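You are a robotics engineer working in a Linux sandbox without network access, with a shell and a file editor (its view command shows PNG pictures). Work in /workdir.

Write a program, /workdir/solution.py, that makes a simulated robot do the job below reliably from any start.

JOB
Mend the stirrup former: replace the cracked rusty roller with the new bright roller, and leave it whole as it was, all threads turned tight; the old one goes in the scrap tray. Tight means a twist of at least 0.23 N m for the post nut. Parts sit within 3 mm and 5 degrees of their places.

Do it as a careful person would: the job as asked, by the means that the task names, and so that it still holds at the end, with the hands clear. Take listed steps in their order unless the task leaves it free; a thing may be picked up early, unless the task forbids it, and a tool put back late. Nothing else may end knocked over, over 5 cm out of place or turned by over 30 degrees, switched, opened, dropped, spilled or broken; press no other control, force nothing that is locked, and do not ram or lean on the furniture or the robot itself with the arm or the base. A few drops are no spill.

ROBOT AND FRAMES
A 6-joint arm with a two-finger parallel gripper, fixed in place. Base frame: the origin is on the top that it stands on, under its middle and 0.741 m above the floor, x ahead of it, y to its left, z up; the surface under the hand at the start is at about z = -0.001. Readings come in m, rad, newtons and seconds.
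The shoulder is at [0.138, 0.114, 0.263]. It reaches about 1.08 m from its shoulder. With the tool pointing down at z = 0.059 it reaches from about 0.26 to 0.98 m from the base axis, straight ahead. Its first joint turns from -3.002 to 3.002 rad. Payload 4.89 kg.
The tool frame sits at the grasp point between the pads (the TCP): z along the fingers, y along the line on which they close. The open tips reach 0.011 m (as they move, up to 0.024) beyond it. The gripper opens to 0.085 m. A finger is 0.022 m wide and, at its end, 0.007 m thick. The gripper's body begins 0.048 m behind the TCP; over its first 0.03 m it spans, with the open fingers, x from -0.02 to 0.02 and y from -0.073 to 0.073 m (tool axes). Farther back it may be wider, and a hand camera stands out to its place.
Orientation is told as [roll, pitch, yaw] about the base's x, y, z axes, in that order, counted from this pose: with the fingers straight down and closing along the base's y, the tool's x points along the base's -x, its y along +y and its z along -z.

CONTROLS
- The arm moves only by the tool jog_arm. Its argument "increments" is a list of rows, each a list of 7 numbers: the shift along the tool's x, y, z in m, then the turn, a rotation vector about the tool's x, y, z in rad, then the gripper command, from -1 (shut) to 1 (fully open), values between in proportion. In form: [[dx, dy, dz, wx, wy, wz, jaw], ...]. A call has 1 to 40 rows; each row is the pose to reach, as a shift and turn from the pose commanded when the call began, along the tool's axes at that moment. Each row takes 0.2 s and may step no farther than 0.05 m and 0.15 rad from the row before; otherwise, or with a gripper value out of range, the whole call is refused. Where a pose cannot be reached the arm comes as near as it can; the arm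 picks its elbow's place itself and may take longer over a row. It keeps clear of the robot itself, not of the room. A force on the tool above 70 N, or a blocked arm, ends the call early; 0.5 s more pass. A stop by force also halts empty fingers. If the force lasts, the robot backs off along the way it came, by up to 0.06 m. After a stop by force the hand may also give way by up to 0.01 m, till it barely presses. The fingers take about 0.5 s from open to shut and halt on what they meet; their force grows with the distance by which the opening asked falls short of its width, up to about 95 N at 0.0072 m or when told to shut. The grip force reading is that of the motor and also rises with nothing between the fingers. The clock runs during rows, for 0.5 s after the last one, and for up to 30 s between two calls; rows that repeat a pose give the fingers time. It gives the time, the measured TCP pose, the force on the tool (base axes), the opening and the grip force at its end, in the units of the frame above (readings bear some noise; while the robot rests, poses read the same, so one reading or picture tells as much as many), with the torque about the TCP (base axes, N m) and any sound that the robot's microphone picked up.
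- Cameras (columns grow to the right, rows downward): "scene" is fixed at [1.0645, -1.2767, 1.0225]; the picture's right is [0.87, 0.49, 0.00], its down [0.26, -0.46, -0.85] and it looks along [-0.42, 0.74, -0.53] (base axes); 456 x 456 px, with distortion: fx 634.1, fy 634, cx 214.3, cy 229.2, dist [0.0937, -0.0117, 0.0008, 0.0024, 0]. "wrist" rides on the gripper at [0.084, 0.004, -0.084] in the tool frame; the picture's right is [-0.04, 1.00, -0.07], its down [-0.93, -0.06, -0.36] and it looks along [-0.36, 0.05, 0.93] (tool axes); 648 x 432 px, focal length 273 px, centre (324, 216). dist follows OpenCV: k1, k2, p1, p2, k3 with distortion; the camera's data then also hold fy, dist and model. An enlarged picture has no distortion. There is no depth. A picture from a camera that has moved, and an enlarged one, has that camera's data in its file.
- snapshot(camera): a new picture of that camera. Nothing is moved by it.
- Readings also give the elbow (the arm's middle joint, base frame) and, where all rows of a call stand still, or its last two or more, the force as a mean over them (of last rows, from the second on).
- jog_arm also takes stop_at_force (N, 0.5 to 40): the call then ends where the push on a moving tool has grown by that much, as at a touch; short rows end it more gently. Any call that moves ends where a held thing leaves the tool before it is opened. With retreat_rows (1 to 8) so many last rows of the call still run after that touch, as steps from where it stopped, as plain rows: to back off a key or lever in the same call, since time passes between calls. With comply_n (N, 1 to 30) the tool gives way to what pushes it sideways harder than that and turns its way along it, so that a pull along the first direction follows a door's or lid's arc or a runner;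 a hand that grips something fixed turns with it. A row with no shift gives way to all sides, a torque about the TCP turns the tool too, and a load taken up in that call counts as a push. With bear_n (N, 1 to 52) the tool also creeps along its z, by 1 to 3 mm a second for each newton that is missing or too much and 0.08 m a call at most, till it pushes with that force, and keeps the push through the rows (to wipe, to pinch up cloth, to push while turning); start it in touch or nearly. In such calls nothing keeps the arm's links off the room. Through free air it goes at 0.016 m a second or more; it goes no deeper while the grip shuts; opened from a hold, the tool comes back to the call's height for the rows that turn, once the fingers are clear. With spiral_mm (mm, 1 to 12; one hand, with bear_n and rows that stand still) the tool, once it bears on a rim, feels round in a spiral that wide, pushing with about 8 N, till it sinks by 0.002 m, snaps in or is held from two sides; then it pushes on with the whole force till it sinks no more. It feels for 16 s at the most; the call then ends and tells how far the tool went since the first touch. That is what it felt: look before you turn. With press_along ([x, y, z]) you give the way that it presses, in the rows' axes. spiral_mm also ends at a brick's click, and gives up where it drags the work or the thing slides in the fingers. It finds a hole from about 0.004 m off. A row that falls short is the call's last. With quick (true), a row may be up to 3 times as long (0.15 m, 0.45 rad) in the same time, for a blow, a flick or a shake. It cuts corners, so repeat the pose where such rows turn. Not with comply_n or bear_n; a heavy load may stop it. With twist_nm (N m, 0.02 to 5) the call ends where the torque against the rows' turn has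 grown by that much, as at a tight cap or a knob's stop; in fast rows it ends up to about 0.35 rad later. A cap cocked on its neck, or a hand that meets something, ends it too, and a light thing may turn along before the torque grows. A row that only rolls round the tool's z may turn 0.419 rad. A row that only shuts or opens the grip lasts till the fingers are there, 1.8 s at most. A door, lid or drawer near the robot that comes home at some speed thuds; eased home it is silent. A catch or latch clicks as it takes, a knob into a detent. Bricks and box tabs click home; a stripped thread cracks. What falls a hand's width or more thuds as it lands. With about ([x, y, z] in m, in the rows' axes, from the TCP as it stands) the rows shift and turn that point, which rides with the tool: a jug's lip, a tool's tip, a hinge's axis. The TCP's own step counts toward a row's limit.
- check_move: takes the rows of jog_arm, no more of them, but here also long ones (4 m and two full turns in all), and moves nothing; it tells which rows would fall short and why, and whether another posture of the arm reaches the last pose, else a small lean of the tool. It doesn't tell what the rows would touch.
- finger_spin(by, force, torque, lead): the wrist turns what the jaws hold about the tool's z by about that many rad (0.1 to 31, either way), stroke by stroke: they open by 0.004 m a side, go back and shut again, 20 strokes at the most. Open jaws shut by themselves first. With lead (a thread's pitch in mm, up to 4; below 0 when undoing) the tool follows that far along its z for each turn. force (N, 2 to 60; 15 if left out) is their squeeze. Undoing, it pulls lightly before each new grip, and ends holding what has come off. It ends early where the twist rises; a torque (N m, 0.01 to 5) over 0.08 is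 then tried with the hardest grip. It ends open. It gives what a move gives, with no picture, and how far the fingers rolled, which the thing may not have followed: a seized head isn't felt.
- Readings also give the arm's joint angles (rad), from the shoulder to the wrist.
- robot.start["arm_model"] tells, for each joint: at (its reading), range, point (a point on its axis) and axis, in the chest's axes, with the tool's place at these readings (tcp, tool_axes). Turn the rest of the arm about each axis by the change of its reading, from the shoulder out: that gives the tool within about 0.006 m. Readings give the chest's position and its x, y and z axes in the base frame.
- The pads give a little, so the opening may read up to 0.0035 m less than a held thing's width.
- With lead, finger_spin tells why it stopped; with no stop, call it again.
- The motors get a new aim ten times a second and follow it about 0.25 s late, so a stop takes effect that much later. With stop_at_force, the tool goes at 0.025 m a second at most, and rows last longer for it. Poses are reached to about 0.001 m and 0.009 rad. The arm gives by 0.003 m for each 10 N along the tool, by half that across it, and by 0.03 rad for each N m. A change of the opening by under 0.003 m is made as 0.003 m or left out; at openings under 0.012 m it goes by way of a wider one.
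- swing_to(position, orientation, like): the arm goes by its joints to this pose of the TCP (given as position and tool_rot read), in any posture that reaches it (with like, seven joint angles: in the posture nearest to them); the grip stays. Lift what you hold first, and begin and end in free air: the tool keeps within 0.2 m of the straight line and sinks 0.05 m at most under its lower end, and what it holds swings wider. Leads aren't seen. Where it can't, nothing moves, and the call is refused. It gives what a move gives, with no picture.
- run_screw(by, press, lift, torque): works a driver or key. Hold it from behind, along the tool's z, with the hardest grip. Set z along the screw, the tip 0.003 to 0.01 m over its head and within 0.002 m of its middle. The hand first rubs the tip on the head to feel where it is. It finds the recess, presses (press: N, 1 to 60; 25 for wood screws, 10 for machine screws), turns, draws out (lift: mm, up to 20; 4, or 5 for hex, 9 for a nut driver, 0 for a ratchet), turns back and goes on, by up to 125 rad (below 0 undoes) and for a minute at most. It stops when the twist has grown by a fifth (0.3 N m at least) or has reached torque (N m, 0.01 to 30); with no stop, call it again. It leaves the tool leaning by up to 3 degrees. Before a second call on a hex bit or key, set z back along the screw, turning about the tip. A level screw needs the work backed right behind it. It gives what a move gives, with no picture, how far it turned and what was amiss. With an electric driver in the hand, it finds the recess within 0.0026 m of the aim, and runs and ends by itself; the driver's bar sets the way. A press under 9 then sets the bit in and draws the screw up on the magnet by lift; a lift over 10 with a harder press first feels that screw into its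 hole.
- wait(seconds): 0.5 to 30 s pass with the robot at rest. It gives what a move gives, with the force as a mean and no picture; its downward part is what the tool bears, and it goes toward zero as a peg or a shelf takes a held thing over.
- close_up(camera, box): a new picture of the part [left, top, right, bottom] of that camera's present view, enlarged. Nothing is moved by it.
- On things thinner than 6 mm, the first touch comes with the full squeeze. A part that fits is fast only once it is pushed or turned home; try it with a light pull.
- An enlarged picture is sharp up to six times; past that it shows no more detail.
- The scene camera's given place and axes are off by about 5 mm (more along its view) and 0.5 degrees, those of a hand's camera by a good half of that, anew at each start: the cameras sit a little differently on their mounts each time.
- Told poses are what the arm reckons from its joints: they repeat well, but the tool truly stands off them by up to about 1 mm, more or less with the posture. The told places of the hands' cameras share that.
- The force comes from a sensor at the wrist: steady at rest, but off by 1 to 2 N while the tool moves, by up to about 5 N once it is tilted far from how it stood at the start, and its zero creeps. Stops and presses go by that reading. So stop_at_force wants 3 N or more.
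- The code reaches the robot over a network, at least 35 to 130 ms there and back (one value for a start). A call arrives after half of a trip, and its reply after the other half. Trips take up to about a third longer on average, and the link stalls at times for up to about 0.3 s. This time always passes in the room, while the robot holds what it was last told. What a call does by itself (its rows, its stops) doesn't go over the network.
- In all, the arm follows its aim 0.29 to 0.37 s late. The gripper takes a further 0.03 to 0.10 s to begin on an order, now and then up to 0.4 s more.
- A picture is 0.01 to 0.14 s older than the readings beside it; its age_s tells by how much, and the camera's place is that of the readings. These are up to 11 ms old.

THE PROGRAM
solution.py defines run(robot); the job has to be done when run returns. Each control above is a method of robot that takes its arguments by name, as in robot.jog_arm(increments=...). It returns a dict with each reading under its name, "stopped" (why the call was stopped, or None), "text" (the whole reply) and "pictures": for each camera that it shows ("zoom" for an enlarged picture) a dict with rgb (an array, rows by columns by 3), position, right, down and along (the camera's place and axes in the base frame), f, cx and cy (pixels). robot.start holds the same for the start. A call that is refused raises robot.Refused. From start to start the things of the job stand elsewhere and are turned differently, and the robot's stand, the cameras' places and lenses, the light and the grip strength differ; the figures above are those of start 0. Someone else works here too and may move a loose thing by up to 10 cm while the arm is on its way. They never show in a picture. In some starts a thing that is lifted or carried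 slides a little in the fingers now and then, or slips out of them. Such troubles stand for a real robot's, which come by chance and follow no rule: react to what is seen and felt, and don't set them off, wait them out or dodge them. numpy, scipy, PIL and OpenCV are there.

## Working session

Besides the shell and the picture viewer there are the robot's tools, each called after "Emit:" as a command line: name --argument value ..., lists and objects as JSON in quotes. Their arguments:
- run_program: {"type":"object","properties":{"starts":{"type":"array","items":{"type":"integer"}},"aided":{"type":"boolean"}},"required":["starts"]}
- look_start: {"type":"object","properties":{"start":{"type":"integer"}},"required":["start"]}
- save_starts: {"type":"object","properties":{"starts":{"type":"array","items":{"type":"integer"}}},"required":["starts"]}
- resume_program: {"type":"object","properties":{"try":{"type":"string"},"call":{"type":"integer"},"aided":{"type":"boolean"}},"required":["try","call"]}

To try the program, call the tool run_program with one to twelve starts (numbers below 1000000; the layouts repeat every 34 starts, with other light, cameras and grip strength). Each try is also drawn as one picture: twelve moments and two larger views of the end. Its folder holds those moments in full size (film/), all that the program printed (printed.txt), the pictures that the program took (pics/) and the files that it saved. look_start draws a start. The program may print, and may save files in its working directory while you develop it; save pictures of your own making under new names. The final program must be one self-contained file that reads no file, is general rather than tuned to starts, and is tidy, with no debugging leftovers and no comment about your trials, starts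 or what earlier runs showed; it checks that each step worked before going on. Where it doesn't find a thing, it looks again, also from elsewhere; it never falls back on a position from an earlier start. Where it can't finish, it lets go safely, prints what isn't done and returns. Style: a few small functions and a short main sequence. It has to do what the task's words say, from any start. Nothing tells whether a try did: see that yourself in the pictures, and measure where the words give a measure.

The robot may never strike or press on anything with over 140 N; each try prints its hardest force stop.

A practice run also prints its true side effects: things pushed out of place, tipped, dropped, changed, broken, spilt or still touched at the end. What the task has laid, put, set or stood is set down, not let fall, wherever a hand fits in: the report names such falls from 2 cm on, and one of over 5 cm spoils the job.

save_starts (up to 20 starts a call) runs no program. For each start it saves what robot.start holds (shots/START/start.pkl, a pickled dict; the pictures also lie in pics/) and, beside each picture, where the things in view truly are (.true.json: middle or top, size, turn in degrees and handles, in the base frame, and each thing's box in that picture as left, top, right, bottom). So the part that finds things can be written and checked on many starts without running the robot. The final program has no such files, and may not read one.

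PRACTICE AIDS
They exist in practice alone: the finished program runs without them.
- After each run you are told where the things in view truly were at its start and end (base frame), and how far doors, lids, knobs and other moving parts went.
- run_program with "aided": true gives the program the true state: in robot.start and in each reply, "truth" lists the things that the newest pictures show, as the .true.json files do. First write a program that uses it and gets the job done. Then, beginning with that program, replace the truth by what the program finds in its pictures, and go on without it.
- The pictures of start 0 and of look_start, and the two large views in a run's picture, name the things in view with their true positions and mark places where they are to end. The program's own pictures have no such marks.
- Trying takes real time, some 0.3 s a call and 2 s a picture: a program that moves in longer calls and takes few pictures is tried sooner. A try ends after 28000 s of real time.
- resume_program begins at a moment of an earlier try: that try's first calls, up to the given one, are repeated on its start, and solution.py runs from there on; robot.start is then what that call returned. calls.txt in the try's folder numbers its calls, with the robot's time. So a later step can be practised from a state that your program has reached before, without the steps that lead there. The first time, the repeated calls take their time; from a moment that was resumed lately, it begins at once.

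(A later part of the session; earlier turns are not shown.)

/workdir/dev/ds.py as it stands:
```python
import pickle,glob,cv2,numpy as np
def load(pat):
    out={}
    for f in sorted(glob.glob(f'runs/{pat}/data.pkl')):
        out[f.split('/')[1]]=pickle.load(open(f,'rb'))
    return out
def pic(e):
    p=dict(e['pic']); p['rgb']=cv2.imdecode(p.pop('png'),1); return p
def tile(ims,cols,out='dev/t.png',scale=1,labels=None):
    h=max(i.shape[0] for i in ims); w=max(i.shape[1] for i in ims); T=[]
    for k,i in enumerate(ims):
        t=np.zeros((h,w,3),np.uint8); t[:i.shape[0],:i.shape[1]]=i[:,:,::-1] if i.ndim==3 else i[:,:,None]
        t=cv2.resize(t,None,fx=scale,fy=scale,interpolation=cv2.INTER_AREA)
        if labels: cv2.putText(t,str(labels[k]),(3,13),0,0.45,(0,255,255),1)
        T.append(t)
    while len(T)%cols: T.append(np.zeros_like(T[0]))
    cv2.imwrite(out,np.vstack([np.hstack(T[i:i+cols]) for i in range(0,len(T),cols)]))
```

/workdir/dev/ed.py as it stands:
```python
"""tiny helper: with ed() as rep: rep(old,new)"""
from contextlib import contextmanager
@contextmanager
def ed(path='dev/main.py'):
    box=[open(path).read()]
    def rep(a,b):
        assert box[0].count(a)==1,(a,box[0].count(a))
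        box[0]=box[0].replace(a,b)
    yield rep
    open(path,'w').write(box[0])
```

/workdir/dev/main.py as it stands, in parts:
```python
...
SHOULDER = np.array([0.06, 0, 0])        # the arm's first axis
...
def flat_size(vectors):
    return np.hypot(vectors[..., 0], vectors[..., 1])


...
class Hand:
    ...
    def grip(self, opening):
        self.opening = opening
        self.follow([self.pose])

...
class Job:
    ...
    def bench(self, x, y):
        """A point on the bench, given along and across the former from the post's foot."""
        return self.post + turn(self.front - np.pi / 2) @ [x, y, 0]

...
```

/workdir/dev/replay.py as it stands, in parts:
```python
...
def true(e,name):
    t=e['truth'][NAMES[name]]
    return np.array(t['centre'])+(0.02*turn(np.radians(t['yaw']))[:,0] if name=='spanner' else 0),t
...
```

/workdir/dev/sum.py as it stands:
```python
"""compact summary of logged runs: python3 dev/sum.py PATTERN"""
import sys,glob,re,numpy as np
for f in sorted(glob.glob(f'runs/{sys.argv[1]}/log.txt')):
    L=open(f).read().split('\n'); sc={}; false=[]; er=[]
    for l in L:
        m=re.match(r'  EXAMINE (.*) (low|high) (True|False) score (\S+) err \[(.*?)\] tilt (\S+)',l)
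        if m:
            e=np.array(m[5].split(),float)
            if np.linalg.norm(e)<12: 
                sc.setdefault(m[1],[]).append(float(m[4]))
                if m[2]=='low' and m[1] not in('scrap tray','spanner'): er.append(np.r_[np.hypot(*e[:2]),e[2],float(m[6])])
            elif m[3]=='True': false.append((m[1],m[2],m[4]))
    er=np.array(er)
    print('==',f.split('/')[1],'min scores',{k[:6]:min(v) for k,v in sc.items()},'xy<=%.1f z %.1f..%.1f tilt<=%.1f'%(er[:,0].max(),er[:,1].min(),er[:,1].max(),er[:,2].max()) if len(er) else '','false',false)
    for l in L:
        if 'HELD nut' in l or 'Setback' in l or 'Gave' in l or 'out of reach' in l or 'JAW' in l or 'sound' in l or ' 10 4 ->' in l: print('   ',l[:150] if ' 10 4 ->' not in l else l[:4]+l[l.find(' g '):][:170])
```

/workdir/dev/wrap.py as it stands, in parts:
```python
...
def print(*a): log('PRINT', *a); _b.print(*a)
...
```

Emit:
run_program --starts '[13,28,26,16,6,15,20,42,17,18]' --aided true

```text
start 13: the program ran to its end; ended at 767 s after 255 calls; force stops 0; side effects: none; picture: runs/026_start13/film.png
truly, at the start (base frame, m): bright roller middle [0.479, -0.299, 0.014], turned -25.0 degrees; brass collar middle [0.431, -0.053, 0.058], turned -45.0 degrees; post nut middle [0.431, -0.053, 0.068], turned -45.0 degrees; cracked rusty roller middle [0.431, -0.053, 0.036], turned -45.0 degrees; mend tray top [0.622, -0.33, 0.002], turned -84.0 degrees
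truly, at the end (base frame, m): bright roller middle [0.431, -0.053, 0.036], turned -24.0 degrees; brass collar middle [0.43, -0.053, 0.058], turned -36.0 degrees; post nut middle [0.431, -0.053, 0.068], turned -71.0 degrees; cracked rusty roller middle [0.623, -0.328, 0.018], turned -45.0 degrees; mend tray top [0.622, -0.33, 0.002], turned -84.0 degrees; stirrup former lever middle [0.382, 0.027, 0.017], turned to 0.0 degrees (shut 0.0, open 100.0); leaflet middle [0.767, 0.01, 0.131], turned -46.0 degrees; combination spanner middle [0.686, -0.193, 0.017], turned -44.0 degrees
truly, parts that move: stirrup former lever turns from 0 (shut) to 100 (open) degrees: 0 at the start, 0 to 0 on the way, 0 at the end
Setback: the bright roller is not square in the fingers.
The former is mended.

start 28: the program ran to its end; ended at 247 s after 184 calls; force stops 0; side effects: none; picture: runs/026_start28/film.png
truly, at the start (base frame, m): bright roller middle [0.078, 0.674, 0.007], turned 117.0 degrees; brass collar middle [0.229, 0.605, 0.051], turned -135.0 degrees; post nut middle [0.229, 0.605, 0.061], turned -135.0 degrees; cracked rusty roller middle [0.229, 0.605, 0.029], turned -135.0 degrees; mend tray top [0.003, 0.594, -0.005], turned 144.0 degrees; leaflet middle [0.362, 0.352, 0.124], turned -132.0 degrees
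truly, at the end (base frame, m): bright roller middle [0.078, 0.674, 0.007], turned 117.0 degrees; brass collar middle [0.229, 0.605, 0.051], turned -135.0 degrees; post nut middle [0.229, 0.605, 0.061], turned -135.0 degrees; cracked rusty roller middle [0.229, 0.605, 0.029], turned -135.0 degrees; mend tray top [0.003, 0.594, -0.005], turned 144.0 degrees; stirrup former lever middle [0.31, 0.653, 0.01], turned to 0.0 degrees (shut 0.0, open 100.0)
truly, parts that move: stirrup former lever turns from 0 (shut) to 100 (open) degrees: 0 at the start, 0 to 0 on the way, 0 at the end
Setback: the scrap tray was not found.
Setback: the scrap tray was not found.
Setback: the scrap tray was not found.
Setback: the scrap tray was not found.
Setback: the scrap tray was not found.
Setback: the scrap tray was not found.
Gave up (the scrap tray was not found). Not done: find the tray and the new roller; loosen the nut; take off the nut; take off the collar; put the old roller in the tray; fit the new roller; fit the collar; screw the nut on tight; see the spanner back on its rest.

start 26: the program ran to its end; ended at 742 s after 249 calls; force stops 0; side effects: none; picture: runs/026_start26/film.png
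truly, at the start (base frame, m): bright roller middle [0.539, -0.002, 0.011], turned -105.0 degrees; brass collar middle [0.405, -0.063, 0.055], turned -47.0 degrees; post nut middle [0.405, -0.063, 0.065], turned -47.0 degrees; cracked rusty roller middle [0.405, -0.063, 0.032], turned -47.0 degrees; mend tray top [0.536, -0.363, -0.001], turned -33.0 degrees; scrap tray middle [0.536, -0.363, 0.012], turned -33.0 degrees
truly, at the end (base frame, m): bright roller middle [0.406, -0.064, 0.032], turned -105.0 degrees; brass collar middle [0.406, -0.063, 0.055], turned 152.0 degrees; post nut middle [0.405, -0.063, 0.065], turned -73.0 degrees; cracked rusty roller middle [0.536, -0.361, 0.015], turned -47.0 degrees; mend tray top [0.536, -0.363, -0.001], turned -33.0 degrees; stirrup former lever middle [0.359, 0.018, 0.014], turned to 0.0 degrees (shut 0.0, open 100.0); combination spanner middle [0.622, -0.182, 0.014], turned -101.0 degrees
truly, parts that move: stirrup former lever turns from 0 (shut) to 100 (open) degrees: 0 at the start, 0 to 0 on the way, 0 at the end
The former is mended.

start 16: the program ran to its end; ended at 708 s after 242 calls; force stops 0; side effects: none; picture: runs/026_start16/film.png
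truly, at the start (base frame, m): bright roller middle [0.289, -0.169, 0.01], turned 81.0 degrees; brass collar middle [0.357, -0.025, 0.054], turned -48.0 degrees; post nut middle [0.357, -0.025, 0.064], turned -48.0 degrees; cracked rusty roller middle [0.357, -0.025, 0.032], turned -48.0 degrees; mend tray top [0.407, -0.257, -0.002], turned -21.0 degrees; leaflet middle [0.628, 0.174, 0.127], turned -50.0 degrees; stirrup former lever middle [0.313, 0.057, 0.013], turned to 0.0 degrees (shut 0.0, open 100.0)
truly, at the end (base frame, m): bright roller middle [0.357, -0.025, 0.032], turned 110.0 degrees; brass collar middle [0.357, -0.025, 0.054], turned 93.0 degrees; post nut middle [0.357, -0.025, 0.064], turned -81.0 degrees; cracked rusty roller middle [0.41, -0.256, 0.014], turned -48.0 degrees; mend tray top [0.407, -0.257, -0.002], turned -21.0 degrees; stirrup former lever middle [0.313, 0.057, 0.013], turned to 0.0 degrees (shut 0.0, open 100.0); scrap tray middle [0.407, -0.257, 0.012], turned -21.0 degrees; leaflet middle [0.628, 0.174, 0.127], turned -50.0 degrees; combination spanner middle [0.605, -0.202, 0.013], turned -68.0 degrees
truly, parts that move: stirrup former lever turns from 0 (shut) to 100 (open) degrees: 0 at the start, 0 to 0 on the way, 0 at the end
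The former is mended.

start 6: the program ran to its end; ended at 425 s after 180 calls; force stops 0; side effects: none; picture: runs/026_start6/film.png
truly, at the start (base frame, m): bright roller middle [0.276, -0.348, 0.008], turned 40.0 degrees; brass collar middle [0.314, -0.204, 0.052], turned -52.0 degrees; post nut middle [0.314, -0.204, 0.062], turned -52.0 degrees; cracked rusty roller middle [0.314, -0.204, 0.029], turned -52.0 degrees; mend tray top [0.472, -0.495, -0.004], turned -65.0 degrees; scrap tray middle [0.472, -0.495, 0.009], turned -65.0 degrees; combination spanner middle [0.567, -0.377, 0.011], turned -42.0 degrees; stirrup former lever middle [0.276, -0.118, 0.011], turned to 0.0 degrees (shut 0.0, open 100.0); leaflet middle [0.593, -0.086, 0.125], turned -67.0 degrees
truly, at the end (base frame, m): bright roller middle [0.276, -0.348, 0.008], turned 40.0 degrees; brass collar middle [0.152, -0.212, -0.002], turned 93.0 degrees; post nut middle [0.208, -0.315, -0.004], turned -78.0 degrees; cracked rusty roller middle [0.314, -0.204, 0.029], turned -52.0 degrees; mend tray top [0.472, -0.495, -0.004], turned -65.0 degrees; stirrup former lever middle [0.276, -0.118, 0.011], turned to 0.0 degrees (shut 0.0, open 100.0)
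truly, parts that move: stirrup former lever turns from 0 (shut) to 100 (open) degrees: 0 at the start, 0 to 0 on the way, 0 at the end
Setback: the collar slipped out of the fingers.
Setback: the collar slipped out of the fingers.
Setback: the arm was stopped: stopped in row 2: the arm was blocked (arm near the robot's body); the commanded pose is now the measured one.
Setback: the fingers did not get down beside the collar.
Setback: the fingers did not get down beside the collar.
Setback: the fingers did not get down beside the collar.
Gave up (the fingers did not get down beside the collar). Not done: take off the collar; put the old roller in the tray; fit the new roller; fit the collar; screw the nut on tight; see the spanner back on its rest.

start 15: the program ran to its end; ended at 705 s after 254 calls; force stops 0; side effects: none; picture: runs/026_start15/film.png
truly, at the start (base frame, m): bright roller middle [0.339, -0.29, 0.014], turned 124.0 degrees; brass collar middle [0.323, -0.098, 0.058], turned -45.0 degrees; post nut middle [0.323, -0.098, 0.068], turned -45.0 degrees; cracked rusty roller middle [0.323, -0.098, 0.035], turned -45.0 degrees; mend tray top [0.462, -0.442, 0.002], turned -32.0 degrees; combination spanner middle [0.577, -0.24, 0.016], turned -45.0 degrees; leaflet middle [0.65, -0.015, 0.13], turned -47.0 degrees; scrap tray middle [0.462, -0.442, 0.015], turned -32.0 degrees
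truly, at the end (base frame, m): bright roller middle [0.323, -0.098, 0.035], turned 160.0 degrees; brass collar middle [0.323, -0.099, 0.058], turned -73.0 degrees; post nut middle [0.323, -0.098, 0.068], turned -74.0 degrees; cracked rusty roller middle [0.463, -0.44, 0.018], turned -68.0 degrees; mend tray top [0.462, -0.442, 0.002], turned -32.0 degrees; stirrup former lever middle [0.274, -0.018, 0.017], turned to 0.0 degrees (shut 0.0, open 100.0); leaflet middle [0.65, -0.015, 0.13], turned -47.0 degrees; combination spanner middle [0.577, -0.24, 0.016], turned -45.0 degrees
truly, parts that move: stirrup former lever turns from 0 (shut) to 100 (open) degrees: 0 at the start, 0 to 0 on the way, 0 at the end
Setback: the rusty roller slipped out of the fingers.
The former is mended.

start 20: the program ran to its end; ended at 834 s after 311 calls; force stops 1, the hardest at 70 N; side effects: none; picture: runs/026_start20/film.png
truly, at the start (base frame, m): bright roller middle [0.413, -0.284, 0.016], turned 167.0 degrees; brass collar middle [0.306, -0.137, 0.06], turned -46.0 degrees; post nut middle [0.306, -0.137, 0.07], turned -46.0 degrees; cracked rusty roller middle [0.306, -0.137, 0.037], turned -46.0 degrees; mend tray top [0.518, -0.428, 0.004], turned -81.0 degrees; scrap tray middle [0.518, -0.428, 0.017], turned -81.0 degrees; combination spanner middle [0.572, -0.284, 0.018], turned -58.0 degrees
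truly, at the end (base frame, m): bright roller middle [0.306, -0.137, 0.037], turned -163.0 degrees; brass collar middle [0.306, -0.136, 0.06], turned 78.0 degrees; post nut middle [0.306, -0.137, 0.07], turned -16.0 degrees; cracked rusty roller middle [0.519, -0.427, 0.02], turned -75.0 degrees; mend tray top [0.518, -0.428, 0.004], turned -81.0 degrees; combination spanner middle [0.572, -0.283, 0.018], turned -57.0 degrees; leaflet middle [0.602, -0.058, 0.132], turned -56.0 degrees; scrap tray middle [0.518, -0.428, 0.017], turned -81.0 degrees
truly, parts that move: stirrup former lever turns from 0 (shut) to 100 (open) degrees: 0 at the start, 0 to 0 on the way, 0 at the end
The former is mended.

start 42: the program ran to its end; ended at 837 s after 324 calls; force stops 0; side effects: none; picture: runs/026_start42/film.png
truly, at the start (base frame, m): bright roller middle [0.403, -0.288, 0.013], turned 131.0 degrees; brass collar middle [0.343, -0.076, 0.057], turned -49.0 degrees; post nut middle [0.343, -0.076, 0.067], turned -49.0 degrees; cracked rusty roller middle [0.343, -0.076, 0.034], turned -49.0 degrees; mend tray top [0.528, -0.339, 0.001], turned -49.0 degrees; combination spanner middle [0.587, -0.234, 0.016], turned -48.0 degrees; scrap tray middle [0.528, -0.339, 0.014], turned -49.0 degrees; leaflet middle [0.675, -0.014, 0.13], turned -37.0 degrees; stirrup former lever middle [0.3, 0.008, 0.016], turned to 0.0 degrees (shut 0.0, open 100.0)
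truly, at the end (base frame, m): bright roller middle [0.343, -0.075, 0.034], turned 122.0 degrees; brass collar middle [0.343, -0.076, 0.057], turned 2.0 degrees; post nut middle [0.343, -0.076, 0.067], turned -3.0 degrees; cracked rusty roller middle [0.529, -0.337, 0.017], turned -52.0 degrees; mend tray top [0.528, -0.339, 0.001], turned -49.0 degrees; combination spanner middle [0.592, -0.237, 0.016], turned -49.0 degrees; scrap tray middle [0.528, -0.339, 0.014], turned -49.0 degrees; leaflet middle [0.675, -0.014, 0.13], turned -37.0 degrees
truly, parts that move: stirrup former lever turns from 0 (shut) to 100 (open) degrees: 0 at the start, 0 to 0 on the way, 0 at the end
The former is mended.

start 17: the program ran to its end; ended at 716 s after 248 calls; force stops 0; side effects: none; picture: runs/026_start17/film.png
truly, at the start (base frame, m): bright roller middle [0.525, -0.27, 0.011], turned 66.0 degrees; brass collar middle [0.398, -0.108, 0.055], turned -38.0 degrees; post nut middle [0.398, -0.108, 0.065], turned -38.0 degrees; cracked rusty roller middle [0.398, -0.108, 0.033], turned -38.0 degrees; mend tray top [0.458, -0.365, -0.001], turned -62.0 degrees; leaflet middle [0.69, 0.051, 0.128], turned -49.0 degrees; stirrup former lever middle [0.34, -0.033, 0.014], turned to 0.0 degrees (shut 0.0, open 100.0); combination spanner middle [0.667, -0.219, 0.014], turned -38.0 degrees
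truly, at the end (base frame, m): bright roller middle [0.398, -0.107, 0.033], turned 66.0 degrees; brass collar middle [0.398, -0.108, 0.055], turned -135.0 degrees; post nut middle [0.398, -0.108, 0.065], turned -66.0 degrees; cracked rusty roller middle [0.459, -0.363, 0.015], turned -38.0 degrees; mend tray top [0.458, -0.365, -0.001], turned -62.0 degrees; stirrup former lever middle [0.34, -0.033, 0.014], turned to 0.0 degrees (shut 0.0, open 100.0); leaflet middle [0.69, 0.051, 0.128], turned -49.0 degrees; scrap tray middle [0.458, -0.365, 0.013], turned -62.0 degrees; combination spanner middle [0.667, -0.219, 0.014], turned -38.0 degrees
truly, parts that move: stirrup former lever turns from 0 (shut) to 100 (open) degrees: 0 at the start, 0 to 0 on the way, 0 at the end
The former is mended.

start 18: the program ran to its end; ended at 802 s after 255 calls; force stops 0; side effects: none; picture: runs/026_start18/film.png
truly, at the start (base frame, m): bright roller middle [0.341, -0.181, 0.016], turned 1.0 degrees; brass collar middle [0.415, -0.034, 0.06], turned -45.0 degrees; post nut middle [0.415, -0.034, 0.07], turned -45.0 degrees; cracked rusty roller middle [0.415, -0.034, 0.037], turned -45.0 degrees; mend tray top [0.505, -0.257, 0.004], turned 108.0 degrees; stirrup former lever middle [0.366, 0.046, 0.019], turned to 0.0 degrees (shut 0.0, open 100.0); leaflet middle [0.761, 0.02, 0.132], turned -46.0 degrees; scrap tray middle [0.505, -0.257, 0.017], turned 108.0 degrees; combination spanner middle [0.671, -0.174, 0.018], turned -44.0 degrees
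truly, at the end (base frame, m): bright roller middle [0.415, -0.034, 0.037], turned 1.0 degrees; brass collar middle [0.415, -0.035, 0.06], turned 86.0 degrees; post nut middle [0.415, -0.034, 0.07], turned -72.0 degrees; cracked rusty roller middle [0.503, -0.257, 0.02], turned -45.0 degrees; mend tray top [0.505, -0.257, 0.004], turned 108.0 degrees; stirrup former lever middle [0.366, 0.046, 0.019], turned to 0.0 degrees (shut 0.0, open 100.0); scrap tray middle [0.505, -0.257, 0.017], turned 108.0 degrees; leaflet middle [0.761, 0.02, 0.132], turned -46.0 degrees; combination spanner middle [0.671, -0.174, 0.018], turned -44.0 degrees
truly, parts that move: stirrup former lever turns from 0 (shut) to 100 (open) degrees: 0 at the start, 0 to 0 on the way, 0 at the end
The former is mended.
```

```bash
cd /workdir && python3 dev/sum.py "026_*" | cut -c1-230 | grep -v "not found"
```

```text
== 026_start13 min scores {'scrap ': 0.57, 'bright': 0.51, 'nut': 0.53, 'collar': 0.56, 'rusty ': 0.43} xy<=0.8 z -0.1..1.7 tilt<=1.4 false []
    PRINT Setback: the bright roller is not square in the fingers.
      HELD nut [ 0.1   0.   25.83] fit [ 0.21 -0.13 26.02] score 0.37 err [-0.33 -0.68  0.74] tilt 0.4 (true 0)
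    224  g 54.3 stopped in row 3: it sank and bears again, or is held from two sides; the commanded pose is now the measured one
== 026_start15 min scores {'scrap ': 0.55, 'bright': 0.52, 'nut': 0.5, 'collar': 0.57, 'rusty ': 0.48} xy<=1.4 z -2.3..-0.5 tilt<=2.5 false []
    PRINT Setback: the rusty roller slipped out of the fingers.
      HELD nut [ 0.36  0.   23.09] fit [ 0.82  0.51 22.39] score 0.44 err [ 1.18  0.32 -1.28] tilt 0.7 (true 0)
    224  g 53.7 stopped in row 3: it sank and bears again, or is held from two sides; the commanded pose is now the measured one
== 026_start16 min scores {'scrap ': 0.54, 'bright': 0.51, 'nut': 0.52, 'collar': 0.56, 'rusty ': 0.49} xy<=1.1 z -0.8..0.3 tilt<=1.2 false []
      HELD nut [ 0.31  0.   20.9 ] fit [-1.1   0.28 23.  ] score 0.41 err [-0.72 -0.18  0.22] tilt 3.5 (true 0)
    212  g 58.0 stopped in row 3: it sank and bears again, or is held from two sides; the commanded pose is now the measured one
== 026_start17 min scores {'scrap ': 0.55, 'bright': 0.53, 'nut': 0.55, 'collar': 0.54, 'rusty ': 0.52} xy<=1.1 z -0.4..1.1 tilt<=0.6 false []
      HELD nut [ 0.26  0.   22.29] fit [-0.51 -0.37 23.27] score 0.47 err [-0.72 -0.57  0.84] tilt 0.4 (true 0)
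    206  g 67.1 stopped in row 3: it sank and bears again, or is held from two sides; the commanded pose is now the measured one
== 026_start18 min scores {'scrap ': 0.52, 'bright': 0.5, 'nut': 0.55, 'collar': 0.49, 'rusty ': 0.49} xy<=1.9 z -1.5..0.9 tilt<=0.6 false []
      HELD nut [ 0.11 -0.   21.6 ] fit [-0.42 -0.03 22.86] score 0.40 err [-1.   -0.58  1.21] tilt 0.2 (true 0)
    212  g 68.9 stopped in row 3: it sank and bears again, or is held from two sides; the commanded pose is now the measured one
== 026_start20 min scores {'scrap ': 0.53, 'bright': 0.53, 'nut': 0.52, 'spanne': 0.4, 'collar': 0.53, 'rusty ': 0.49} xy<=1.0 z -1.6..-0.1 tilt<=1.3 false []
      JAW [(np.float64(0.59), np.float64(2.9)), (np.float64(0.59), np.float64(3.3))]
      HELD nut [-0.11  0.   21.27] fit [-4.38 -0.27 26.37] score 0.49 err [0.15 0.24 0.44] tilt 4.0 (true 0)
    263  g 39.0 stopped in row 3: it sank and bears again, or is held from two sides; the commanded pose is now the measured one
== 026_start26 min scores {'scrap ': 0.52, 'bright': 0.46, 'nut': 0.47, 'collar': 0.52, 'rusty ': 0.4} xy<=0.9 z -1.4..-0.1 tilt<=2.0 false []
      HELD nut [-0.1  0.  22.1] fit [ 0.33  0.   20.86] score 0.38 err [-0.08  0.04 -1.45] tilt 0.3 (true 0)
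    218  g 74.2 stopped in row 3: it sank and bears again, or is held from two sides; the commanded pose is now the measured one
== 026_start28 min scores {}  false []
         | out of reach, approached as far as the arm can: row 6 (row 6: the arm would meet the robot's body; short by 0.01 m and 0.0 rad)
         | out of reach, approached as far as the arm can: row 6 (row 6: the arm would meet the robot's body; short by 0.011 m and 0.0 rad)
         | out of reach, approached as far as the arm can: row 6 (row 6: the arm would meet the robot's body; short by 0.01 m and 0.0 rad)
         | out of reach, approached as far as the arm can: row 6 (row 6: the arm would meet the robot's body; short by 0.009 m and 0.0 rad)
         | out of reach, approached as far as the arm can: row 6 (row 6: the arm would meet the robot's body; short by 0.01 m and 0.0 rad)
         | out of reach, approached as far as the arm can: row 6 (row 6: the arm would meet the robot's body; short by 0.011 m and 0.0 rad)
== 026_start42 min scores {'scrap ': 0.56, 'bright': 0.54, 'nut': 0.56, 'spanne': 0.39, 'collar': 0.56, 'rusty ': 0.52} xy<=1.3 z -0.3..1.2 tilt<=1.5 false []
      JAW [(np.float64(0.57), np.float64(3.0)), (np.float64(0.63), np.float64(3.5))]
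      HELD nut [ 0.12  0.   22.98] fit [-0.41  0.06 23.14] score 0.46 err [ 0.27 -1.24  0.3 ] tilt 1.9 (true 0)
    263  g 33.2 stopped in row 3: it sank and bears again, or is held from two sides; the commanded pose is now the measured one
== 026_start6 min scores {'scrap ': 0.52, 'bright': 0.57, 'nut': 0.53, 'collar': 0.53} xy<=0.8 z -0.5..0.9 tilt<=0.7 false []
    PRINT Setback: the collar slipped out of the fingers.
    PRINT Setback: the collar slipped out of the fingers.
    PRINT Setback: the arm was stopped: stopped in row 2: the arm was blocked (arm near the robot's body); the commanded pose is now the measured one.
         | out of reach, approached as far as the arm can: row 2 (row 2: the arm would meet the robot's body; short by 0.009 m and 0.0 rad)
         | out of reach, approached as far as the arm can: row 1 (row 1: the arm would meet the robot's body; short by 0.002 m and 0.105 rad)
         | out of reach, approached as far as the arm can: row 1 (row 1: the arm would meet the robot's body; short by 0.03 m and 0.0 rad)
         | out of reach, approached as far as the arm can: row 1 (row 1: the arm would meet the robot's body; short by 0.005 m and 0.0 rad)
         | out of reach, approached as far as the arm can: row 2 (row 2: the arm would meet the robot's body; short by 0.004 m and 0.0 rad)
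    PRINT Setback: the fingers did not get down beside the collar.
         | out of reach, approached as far as the arm can: row 2 (row 2: the arm would meet the robot's body; short by 0.009 m and 0.0 rad)
         | out of reach, approached as far as the arm can: row 1 (row 1: the arm would meet the robot's body; short by 0.009 m and 0.105 rad)
         | out of reach, approached as far as the arm can: row 1 (row 1: the arm would meet the robot's body; short by 0.035 m and 0.0 rad)
         | out of reach, approached as far as the arm can: row 1 (row 1: the arm would meet the robot's body; short by 0.005 m and 0.0 rad)
         | out of reach, approached as far as the arm can: row 2 (row 2: the arm would meet the robot's body; short by 0.004 m and 0.0 rad)
    PRINT Setback: the fingers did not get down beside the collar.
         | out of reach, approached as far as the arm can: row 2 (row 2: the arm would meet the robot's body; short by 0.01 m and 0.0 rad)
         | out of reach, approached as far as the arm can: row 1 (row 1: the arm would meet the robot's body; short by 0.007 m and 0.087 rad)
         | out of reach, approached as far as the arm can: row 1 (row 1: the arm would meet the robot's body; short by 0.034 m and 0.0 rad)
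         | out of reach, approached as far as the arm can: row 1 (row 1: the arm would meet the robot's body; short by 0.005 m and 0.0 rad)
         | out of reach, approached as far as the arm can: row 2 (row 2: the arm would meet the robot's body; short by 0.004 m and 0.0 rad)
    PRINT Setback: the fingers did not get down beside the collar.
    PRINT Gave up (the fingers did not get down beside the collar). Not done: take off the collar; put the old roller in the tray; fit the new roller; fit
```

```bash
cd /workdir && grep -n "Setback" runs/026_start6/log.txt | cut -c1-80; n=$(grep -n "Setback" runs/026_start6/log.txt | head -1 | cut -d: -f1); sed -n "$((n-14)),$((n+1))p" runs/026_start6/log.txt | cut -c1-260
```

```text
182:PRINT Setback: the collar slipped out of the fingers.
201:PRINT Setback: the collar slipped out of the fingers.
231:PRINT Setback: the arm was stopped: stopped in row 2: the arm was blocked (a
251:PRINT Setback: the fingers did not get down beside the collar.
271:PRINT Setback: the fingers did not get down beside the collar.
291:PRINT Setback: the fingers did not get down beside the collar.
107 jog_arm 5 rows [-0.1404, -0.0884, 0.0001, -0.0, 0.0006, -0.0011, -0.2753] -> t 340.4 p [0.3714, -0.2765, 0.1844] r [0.002, 0.002, 0.661] F [-0.1, -0.3, 0.6] T [0.06, -0.02, 0.02] w 0.0307 g 0.2 
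108 close_up {'camera': 'wrist', 'box': [337, 131, 492, 234]} None
  GLIMPSE collar half 0.025 [0.62 0.58 0.17] [0.62 0.41 0.39] 2 err [ 0.16 -0.65  1.31] tilt 0.0 (true 0) warm 0.70 0.4s
109 jog_arm 3 rows [0.0008, 0.0921, 0.0, 0.0, -0.0004, -0.0004, -0.2753] -> t 342.3 p [0.3142, -0.2042, 0.1843] r [-0.002, -0.002, 0.661] F [-0.6, 0.0, 0.1] T [0.03, -0.08, 0.0] w 0.0307 g 0.1 
110 jog_arm 2 rows [0.0001, -0.0001, 0.0701, 0.0, 0.0, 0.0, -0.2753] -> t 343.6 p [0.3134, -0.2042, 0.1145] r [0.002, 0.0, 0.662] F [-0.4, -0.3, 0.4] T [0.04, -0.04, 0.05] w 0.0307 g 0.1 
111 close_up {'camera': 'wrist', 'box': [235, 159, 385, 259]} None
  EXAMINE collar low True score 0.57 err [0.28 0.13 0.49] tilt 0.0 (true 0)
> straddle collar
112 jog_arm 1 rows [-0.0006, 0.0004, 0.0, -0.0, 0.0003, -0.0006, 0.1765] -> t 345.1 p [0.3145, -0.204, 0.1144] r [0.0, 0.0, 0.662] F [-0.2, -0.5, 0.8] T [0.1, -0.03, 0.04] w 0.0499 g 0.0 
113 jog_arm 5 rows [0.0, 0.0, 0.0237, 0.0, 0.0, 0.0, 0.1765] 5 -> t 346.9 p [0.3145, -0.2044, 0.0909] r [0.002, -0.002, 0.662] F [-0.9, -0.5, 0.5] T [0.1, -0.12, 0.03] w 0.0499 g 0.0 
114 jog_arm 10 rows [-0.0, 0.0001, 0.0181, 0.0, 0.0, 0.0, 0.1765] 5 -> t 349.7 p [0.3139, -0.2036, 0.0722] r [0.002, 0.0, 0.662] F [0.3, 0.2, 0.5] T [-0.02, 0.01, 0.04] w 0.0499 g 0.0 
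115 jog_arm 1 rows [0.0, 0.0, 0.0, 0.0, 0.0, 0.0, -1.0] -> t 351.6 p [0.314, -0.2036, 0.0723] r [0.0, -0.002, 0.662] F [0.0, -0.6, 0.4] T [0.1, -0.01, 0.01] w 0.036 g 53.2 
> put [ 0.15 -0.3  -0.  ]
116 jog_arm 4 rows [-0.0, 0.0, -0.0417, 0.0, 0.0, 0.0, -1.0] -> t 353.1 p [0.314, -0.2037, 0.1143] r [-0.002, -0.002, 0.662] F [0.0, -0.1, 0.1] T [0.05, -0.02, 0.0] w 0.0 g 33.0 stopped in row 4: the held thing left the tool; the commanded pose is now the meas
PRINT Setback: the collar slipped out of the fingers.
117 jog_arm 1 rows [0.0, 0.0, 0.0, 0.0, 0.0, 0.0, -0.6706] -> t 354.3 p [0.314, -0.2038, 0.1144] r [-0.002, -0.002, 0.662] F [-0.2, -0.4, 0.2] T [0.1, -0.04, 0.0] w 0.0139 g 0.0 
```

```bash
cd /workdir && sed -n "183,252p" runs/026_start6/log.txt | sed -E 's/ T \[[^]]*\]//; s/rows \[[^]]*\]//' | cut -c1-200; python3 - <<'EOF'
import sys; sys.path.insert(0,'dev')
from ds import *
E=list(load('026_start6').values())[0]
last=None
for e in E:
    t=e['truth'].get('brass collar')
    if t and t['centre']!=last: print(e['tag'],t['centre'],t['tilt']); last=t['centre']
EOF
```

```text
117 jog_arm 1  -> t 354.3 p [0.314, -0.2038, 0.1144] r [-0.002, -0.002, 0.662] F [-0.2, -0.4, 0.2] w 0.0139 g 0.0 
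> park collar
118 jog_arm 3  -> t 355.7 p [0.3139, -0.2034, 0.1845] r [-0.002, -0.002, 0.662] F [0.0, 0.1, 0.3] w 0.0139 g 0.0 
119 jog_arm 3  -> t 357.1 p [0.371, -0.2773, 0.1844] r [0.002, 0.0, 0.661] F [-0.3, 0.3, 0.1] w 0.0139 g 0.1 
120 close_up {'camera': 'wrist', 'box': [337, 131, 493, 235]} None
  GLIMPSE collar half 0.025 [0.62 0.62 0.19] [0.62 0.33 0.3 ] 1 err [ 0.45 -0.69  1.41] tilt 0.0 (true 0) warm 0.71 0.4s
121 jog_arm 3  -> t 359.0 p [0.3145, -0.2044, 0.1843] r [-0.003, -0.002, 0.661] F [0.1, -0.5, 0.0] w 0.0139 g 0.0 
122 jog_arm 2  -> t 360.2 p [0.3139, -0.2051, 0.1142] r [0.0, -0.002, 0.661] F [-0.3, -0.4, 0.2] w 0.0139 g 0.1 
123 close_up {'camera': 'wrist', 'box': [237, 160, 387, 260]} None
  EXAMINE collar low True score 0.53 err [ 0.49 -0.01  0.55] tilt 0.4 (true 0)
> straddle collar
124 jog_arm 1  -> t 361.5 p [0.3149, -0.2039, 0.1138] r [-0.002, -0.002, 0.661] F [-0.2, 0.2, 0.3] w 0.0499 g 0.0 
125 jog_arm 5  5 -> t 363.3 p [0.3143, -0.2037, 0.0903] r [-0.002, -0.002, 0.661] F [0.1, 0.2, 0.3] w 0.0499 g 0.1 
126 jog_arm 9  5 -> t 365.8 p [0.3145, -0.2045, 0.0728] r [-0.002, -0.002, 0.661] F [-0.7, 0.0, 0.3] w 0.0499 g 0.0 
127 jog_arm 1  -> t 367.8 p [0.3145, -0.2044, 0.073] r [-0.002, -0.002, 0.661] F [0.0, -0.1, 0.3] w 0.036 g 53.4 
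> put [ 0.15 -0.3  -0.  ]
128 jog_arm 4  -> t 369.3 p [0.3145, -0.2038, 0.1142] r [0.0, -0.002, 0.661] F [-0.4, 0.0, -1.0] w 0.036 g 53.2 
129 jog_arm 7  -> t 371.4 p [0.1607, -0.2924, 0.1143] r [0.0, -0.005, 0.662] F [0.4, 0.4, -0.1] w 0.0 g 41.8 stopped in row 7: the held thing left the tool; the commanded pose is now the measured one
PRINT Setback: the collar slipped out of the fingers.
130 jog_arm 1  -> t 372.5 p [0.1606, -0.2925, 0.1143] r [0.002, -0.004, 0.662] F [0.7, 0.1, -0.2] w 0.0139 g 0.1 
> park collar
131 jog_arm 3  -> t 373.9 p [0.1606, -0.292, 0.184] r [0.0, -0.002, 0.661] F [-0.8, 0.0, 0.0] w 0.0139 g 0.0 
132 jog_arm 3  -> t 375.3 p [0.2181, -0.3655, 0.1839] r [0.003, -0.002, 0.661] F [-0.3, 0.4, 0.2] w 0.0139 g 0.0 
133 close_up {'camera': 'wrist', 'box': [337, 130, 493, 234]} None
  GLIMPSE collar half 0.025 [0.09 0.08 0.08] [0.24 0.19 0.17] 0 none 0.4s
  EXAMINE collar low False score 0.19 err [  6.09 -62.19  49.75] tilt 51.9 (true 0)
> search collar
134 jog_arm 5  -> t 377.6 p [0.2182, -0.3651, 0.3228] r [0.0, -0.002, 0.661] F [0.1, -0.2, -0.3] w 0.0139 g 0.0 
135 jog_arm 3  -> t 378.9 p [0.161, -0.2926, 0.3222] r [-0.002, -0.004, 0.661] F [-0.1, 0.2, 0.0] w 0.0139 g 0.1 
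136 close_up {'camera': 'wrist', 'box': [217, 63, 422, 199]} None
  GLIMPSE collar half 0.1 [0.67 0.67 0.67] [0.67 0.67 0.67] 2 err [-0.7  -1.25  2.89] tilt 0.0 (true 0) warm 0.69 1.5s
137 jog_arm 3  -> t 381.9 p [0.2494, -0.3384, 0.3222] r [0.003, -0.002, 0.661] F [-0.4, 0.3, 0.1] w 0.0139 g 0.1 
138 close_up {'camera': 'wrist', 'box': [362, 107, 470, 179]} None
  GLIMPSE collar half 0.025 [0.66 0.66 0.15] [0.66 0.66 0.26] 1 err [-0.35 -0.92 -0.  ] tilt 0.0 (true 0) warm 0.71 0.4s
139 jog_arm 4  -> t 383.9 p [0.1652, -0.2436, 0.3221] r [-0.002, 0.002, 0.662] F [-0.1, 0.3, -0.3] w 0.0139 g 0.0 
140 jog_arm 1  -> t 384.9 p [0.164, -0.2438, 0.3021] r [0.002, 0.001, 0.661] F [0.2, 0.3, 0.1] w 0.0139 g 0.1 
141 close_up {'camera': 'wrist', 'box': [284, 107, 392, 179]} None
  EXAMINE collar high True score 0.62 err [-0.06 -0.65  0.08] tilt 0.0 (true 0)
142 jog_arm 2  -> t 386.4 p [0.2091, -0.2858, 0.3015] r [0.005, 0.004, 0.662] F [-0.6, 0.4, 0.2] w 0.0139 g 0.0 
143 jog_arm 3  -> t 387.9 p [0.2091, -0.2859, 0.1849] r [0.002, 0.002, 0.661] F [-0.6, 0.7, 0.4] w 0.0139 g 0.0 
144 close_up {'camera': 'wrist', 'box': [334, 122, 463, 208]} None
  GLIMPSE collar half 0.025 [0.67 0.67 0.65] [0.67 0.67 0.67] 1 err [-0.08 -0.12  0.14] tilt 0.0 (true 0) warm 0.72 0.4s
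145 jog_arm 2  -> t 389.5 p [0.1655, -0.2437, 0.1845] r [0.0, 0.002, 0.661] F [0.0, 0.0, 0.0] w 0.0139 g 0.0 
146 jog_arm 2  -> t 390.7 p [0.1653, -0.2429, 0.1145] r [0.003, 0.002, 0.661] F [-0.2, -0.6, 0.0] w 0.0139 g 0.0 
147 close_up {'camera': 'wrist', 'box': [294, 154, 407, 229]} None
  EXAMINE collar low True score 0.65 err [-0.11  0.1  -0.24] tilt 0.4 (true 0)
> straddle collar
148 jog_arm 13  -> t 392.0 p [0.1653, -0.2425, 0.1147] r [0.004, 0.003, 0.641] F [0.6, 0.6, 1.8] w 0.0499 g 0.0 stopped in row 2: the arm was blocked (arm near the robot's body); the commanded pose is
PRINT Setback: the arm was stopped: stopped in row 2: the arm was blocked (arm near the robot's body); the commanded pose is now the measured one.
> park collar
149 jog_arm 3  -> t 393.4 p [0.1651, -0.2423, 0.1842] r [0.002, 0.003, 0.644] F [-0.4, 0.3, -0.2] w 0.0499 g 0.1 
150 jog_arm 2  -> t 394.6 p [0.2093, -0.2856, 0.1837] r [0.005, 0.0, 0.665] F [-0.3, 0.1, 0.0] w 0.0499 g 0.1 
151 close_up {'camera': 'wrist', 'box': [334, 122, 464, 208]} None
  GLIMPSE collar half 0.025 [0.68 0.68 0.68] [0.68 0.68 0.44] 1 err [ 0.01 -0.38  0.38] tilt 0.0 (true 0) warm 0.72 0.4s
152 jog_arm 2  -> t 396.2 p [0.1659, -0.2436, 0.1839] r [0.0, -0.002, 0.665] F [0.0, -0.1, -0.4] w 0.0499 g 0.0 
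153 jog_arm 2  -> t 397.5 p [0.1651, -0.2436, 0.1233] r [0.002, 0.0, 0.665] F [-0.5, 0.1, 0.0] w 0.0499 g 0.2 
     | out of reach, approached as far as the arm can: row 2 (row 2: the arm would meet the robot's body; short by 0.009 m and 0.0 rad)
154 close_up {'camera': 'wrist', 'box': [295, 152, 405, 225]} None
  EXAMINE collar low True score 0.61 err [-0.05  0.23 -0.3 ] tilt 0.0 (true 0)
> straddle collar
155 jog_arm 13  -> t 398.8 p [0.1649, -0.2436, 0.1225] r [0.002, 0.0, 0.648] F [-0.5, 0.0, 0.2] w 0.0499 g 0.0 
     | out of reach, approached as far as the arm can: row 1 (row 1: the arm would meet the robot's body; short by 0.002 m and 0.105 rad)
156 jog_arm 1  -> t 399.8 p [0.1649, -0.2436, 0.1225] r [0.002, 0.0, 0.648] F [-0.6, -0.1, 0.3] w 0.0499 g 0.1 
     | out of reach, approached as far as the arm can: row 1 (row 1: the arm would meet the robot's body; short by 0.03 m and 0.0 rad)
157 jog_arm 19  5 -> t 400.8 p [0.1649, -0.2436, 0.1225] r [0.002, 0.0, 0.648] F [-0.1, -0.2, -0.1] w 0.0499 g 0.1 
     | out of reach, approached as far as the arm can: row 1 (row 1: the arm would meet the robot's body; short by 0.005 m and 0.0 rad)
158 jog_arm 40  5 -> t 402.0 p [0.1649, -0.2436, 0.1225] r [0.002, 0.0, 0.648] F [0.0, -0.1, 0.1] w 0.0499 g 0.1 
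     | out of reach, approached as far as the arm can: row 2 (row 2: the arm would meet the robot's body; short by 0.004 m and 0.0 rad)
PRINT Setback: the fingers did not get down beside the collar.
> park collar
3 [0.314, -0.204, 0.052] 0
133 [0.152, -0.212, -0.002] 0
```

View /workdir/runs/026_start6/film.png

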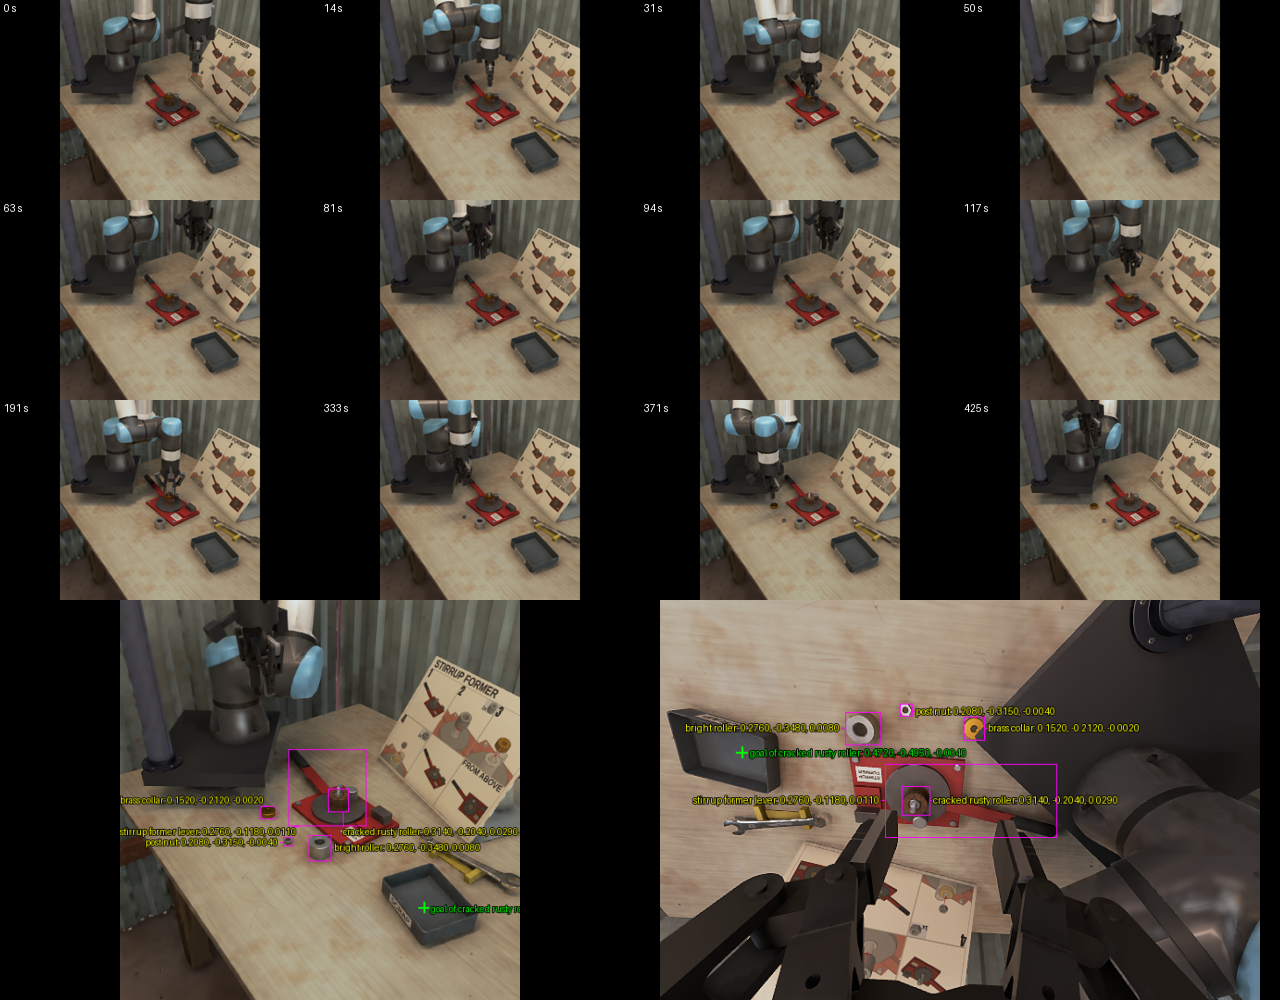

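```bash
cd /workdir && f() { sed -E 's/ T \[[^]]*\]//; s/rows \[[^]]*\]//' | cut -c1-210; }; n=$(grep -n "Setback" runs/026_start13/log.txt | head -1 | cut -d: -f1); sed -n "$((n-7)),$((n+6))p" runs/026_start13/log.txt | f; echo; n=$(grep -n "Setback" runs/026_start15/log.txt | head -1 | cut -d: -f1); sed -n "$((n-3)),$((n+30))p" runs/026_start15/log.txt | grep -E "left|EXAM|search" | f; echo;  n=$(grep -nE "70 N|force.*above|too high|limit" runs/026_start20/log.txt | head -1 | cut -d: -f1); echo $n; sed -n "$((n-7)),$((n+6))p" runs/026_start20/log.txt | f
```

```text
153 jog_arm 1  -> t 411.5 p [0.4792, -0.2991, 0.0331] r [0.0, 0.0, 0.789] F [0.0, -1.1, 0.1] w 0.0456 g 54.0 
> put [ 0.43 -0.05  0.04]
154 jog_arm 8  -> t 413.9 p [0.4787, -0.2988, 0.1206] r [0.002, 0.0, 0.789] F [0.1, -0.4, -3.3] w 0.0456 g 54.6 
155 jog_arm 9  -> t 416.5 p [0.4301, -0.0529, 0.1196] r [0.002, 0.0, 0.789] F [-0.2, -0.9, -2.6] w 0.0456 g 54.9 
> check_hold
156 close_up {'camera': 'wrist', 'box': [208, 218, 452, 380]} None
  HELD bright roller [-0.26  0.   25.19] fit [-0.74 -0.06 24.46] score 0.62 err [ 0.65 -0.46  0.2 ] tilt 0.4 (true 0)
PRINT Setback: the bright roller is not square in the fingers.
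> put [ 0.31 -0.2   0.01]
157 jog_arm 7  -> t 418.9 p [0.3124, -0.1981, 0.1206] r [0.002, 0.0, 0.789] F [0.0, -0.2, -3.2] w 0.0456 g 54.7 
158 jog_arm 1  -> t 419.8 p [0.3125, -0.198, 0.1205] r [0.002, 0.0, 0.789] F [-0.1, -0.3, -3.4] w 0.0456 g 55.1 
159 jog_arm 19  5 -> t 424.4 p [0.3121, -0.1991, 0.046] r [0.002, 0.0, 0.789] F [-0.6, -0.6, -2.3] w 0.0456 g 54.7 
160 jog_arm 13  5 -> t 425.7 p [0.3121, -0.1989, 0.0454] r [0.002, 0.0, 0.789] F [-0.5, -0.4, -2.1] w 0.0456 g 54.7 stopped in row 4: the force on the tool changed by as much as was asked; the commanded pose no
161 jog_arm 1  -> t 426.9 p [0.3121, -0.1989, 0.0455] r [0.002, 0.0, 0.789] F [-0.4, -0.3, 0.4] w 0.06 g 0.0 

126 jog_arm 13  -> t 352.3 p [0.4033, -0.2941, 0.1199] r [0.009, 0.124, -0.145] F [1.0, 0.0, 0.1] w 0.0 g 43.0 stopped in row 8: the held thing left the tool; the commanded pose is now the measured one
  EXAMINE scrap tray low True score 0.58 err [ 1.11  1.13 -0.13] tilt 2.0 (true 0)
  EXAMINE rusty roller low True score 0.52 err [ 1.    0.48 -0.82] tilt 0.0 (true 0)

85
54 close_up {'camera': 'wrist', 'box': [236, 179, 376, 272]} None
  EXAMINE nut low True score 0.67 err [ 0.41  0.66 -1.14] tilt 0.9 (true 0)
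> twist_nut 0.5
> straddle nut
55 jog_arm 1  -> t 73.9 p [0.3068, -0.1363, 0.1211] r [0.0, 0.002, 0.759] F [-0.1, -0.3, 0.5] w 0.0312 g 0.0 
56 jog_arm 3  5 -> t 75.3 p [0.3069, -0.1361, 0.1074] r [0.0, 0.002, 0.759] F [-0.3, -0.2, 0.5] w 0.0312 g 0.0 
57 jog_arm 9  5 -> t 77.9 p [0.3066, -0.1367, 0.0915] r [0.0, 0.002, 0.759] F [0.1, 0.2, 0.0] w 0.0312 g 0.1 
58 jog_arm 1  -> t 78.8 p [0.3063, -0.1365, 0.0911] r [0.002, 0.002, 0.761] F [-1.3, 0.3, -1.6] w 0.0172 g 39.1 stopped in row 1: the force on the tool passed its limit at 70 N (the readings are from after the 
59 jog_arm 20  2.0 -> t 83.5 p [0.3058, -0.1372, 0.0909] r [0.0, 0.004, 1.251] F [0.4, -0.8, -0.3] w 0.0196 g 38.8 
  TWIST (0.5, 2.0) False 0.0196
60 jog_arm 1  -> t 84.9 p [0.3059, -0.136, 0.0909] r [0.0, 0.003, 1.262] F [0.1, -0.3, 0.1] w 0.0336 g 0.0 
61 jog_arm 4  -> t 86.5 p [0.3062, -0.1365, 0.1919] r [-0.002, 0.003, 1.262] F [-0.5, 0.3, -0.3] w 0.0336 g 0.1 
62 jog_arm 4  -> t 88.1 p [0.3714, -0.2026, 0.1918] r [0.004, 0.0, 0.769] F [-0.9, 0.3, -0.3] w 0.0336 g 0.0 
63 close_up {'camera': 'wrist', 'box': [348, 122, 505, 227]} None
```

```bash
cd /workdir && cat > /tmp/e3.py <<'EOF'
import sys; sys.path.insert(0,'dev')
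from ed import ed
with ed() as rep:
    rep('''NEAR = 0.29 ''','''STAND = np.array([-0.1, 0, 0])           # the middle of the robot's stand
NEAR = 0.29 ''')
    rep('''# nearer to that axis the hand''','''# nearer to the first axis the hand''')
    rep('''            if spot[0] < 0.05 or flat_size(spot - SHOULDER) < 0.15 or flat_size(spot - self.bench(0.1, -0.05)) > 0.42:''',
        '''            if flat_size(spot - STAND) < 0.3 or flat_size(spot - self.bench(0.1, -0.05)) > 0.42:''')
    rep('''(np.abs(flat_size(points - SHOULDER) - 0.56) < 0.25)''','''(np.abs(flat_size(points - SHOULDER) - 0.6) < 0.19)''')
    rep('''        self.hand.grip(0)
        if not -0.003''','''        """Shut the fingers on a thing, gently at first."""
        self.hand.grip(thing.width - 0.001)
        self.hand.grip(0)
        if not -0.003''')
EOF
python3 /tmp/e3.py; ls shots/0 shots/0/pics; python3 -c "
import json;d=json.load(open('shots/0/pics/000_scene.true.json'));print(type(d));print([ (t['name'],list(t.keys())) for t in (d if isinstance(d,list) else d['things'])][:3])" | cut -c1-600; sed -n 1,40p dev/ds.py
```

```text
shots/0:
pics
start.pkl

shots/0/pics:
000_scene.json
000_scene.png
000_scene.true.json
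000_wrist.json
000_wrist.png
000_wrist.true.json
<class 'dict'>
[('bright roller', ['name', 'centre', 'size', 'yaw', 'tilt', 'foot_top_z', 'box']), ('brass collar', ['name', 'centre', 'size', 'yaw', 'tilt', 'foot_top_z', 'box']), ('post nut', ['name', 'centre', 'size', 'yaw', 'tilt', 'foot_top_z', 'box'])]
import pickle,glob,cv2,numpy as np
def load(pat):
    out={}
    for f in sorted(glob.glob(f'runs/{pat}/data.pkl')):
        out[f.split('/')[1]]=pickle.load(open(f,'rb'))
    return out
def pic(e):
    p=dict(e['pic']); p['rgb']=cv2.imdecode(p.pop('png'),1); return p
def tile(ims,cols,out='dev/t.png',scale=1,labels=None):
    h=max(i.shape[0] for i in ims); w=max(i.shape[1] for i in ims); T=[]
    for k,i in enumerate(ims):
        t=np.zeros((h,w,3),np.uint8); t[:i.shape[0],:i.shape[1]]=i[:,:,::-1] if i.ndim==3 else i[:,:,None]
        t=cv2.resize(t,None,fx=scale,fy=scale,interpolation=cv2.INTER_AREA)
        if labels: cv2.putText(t,str(labels[k]),(3,13),0,0.45,(0,255,255),1)
        T.append(t)
    while len(T)%cols: T.append(np.zeros_like(T[0]))
    cv2.imwrite(out,np.vstack([np.hstack(T[i:i+cols]) for i in range(0,len(T),cols)]))
```

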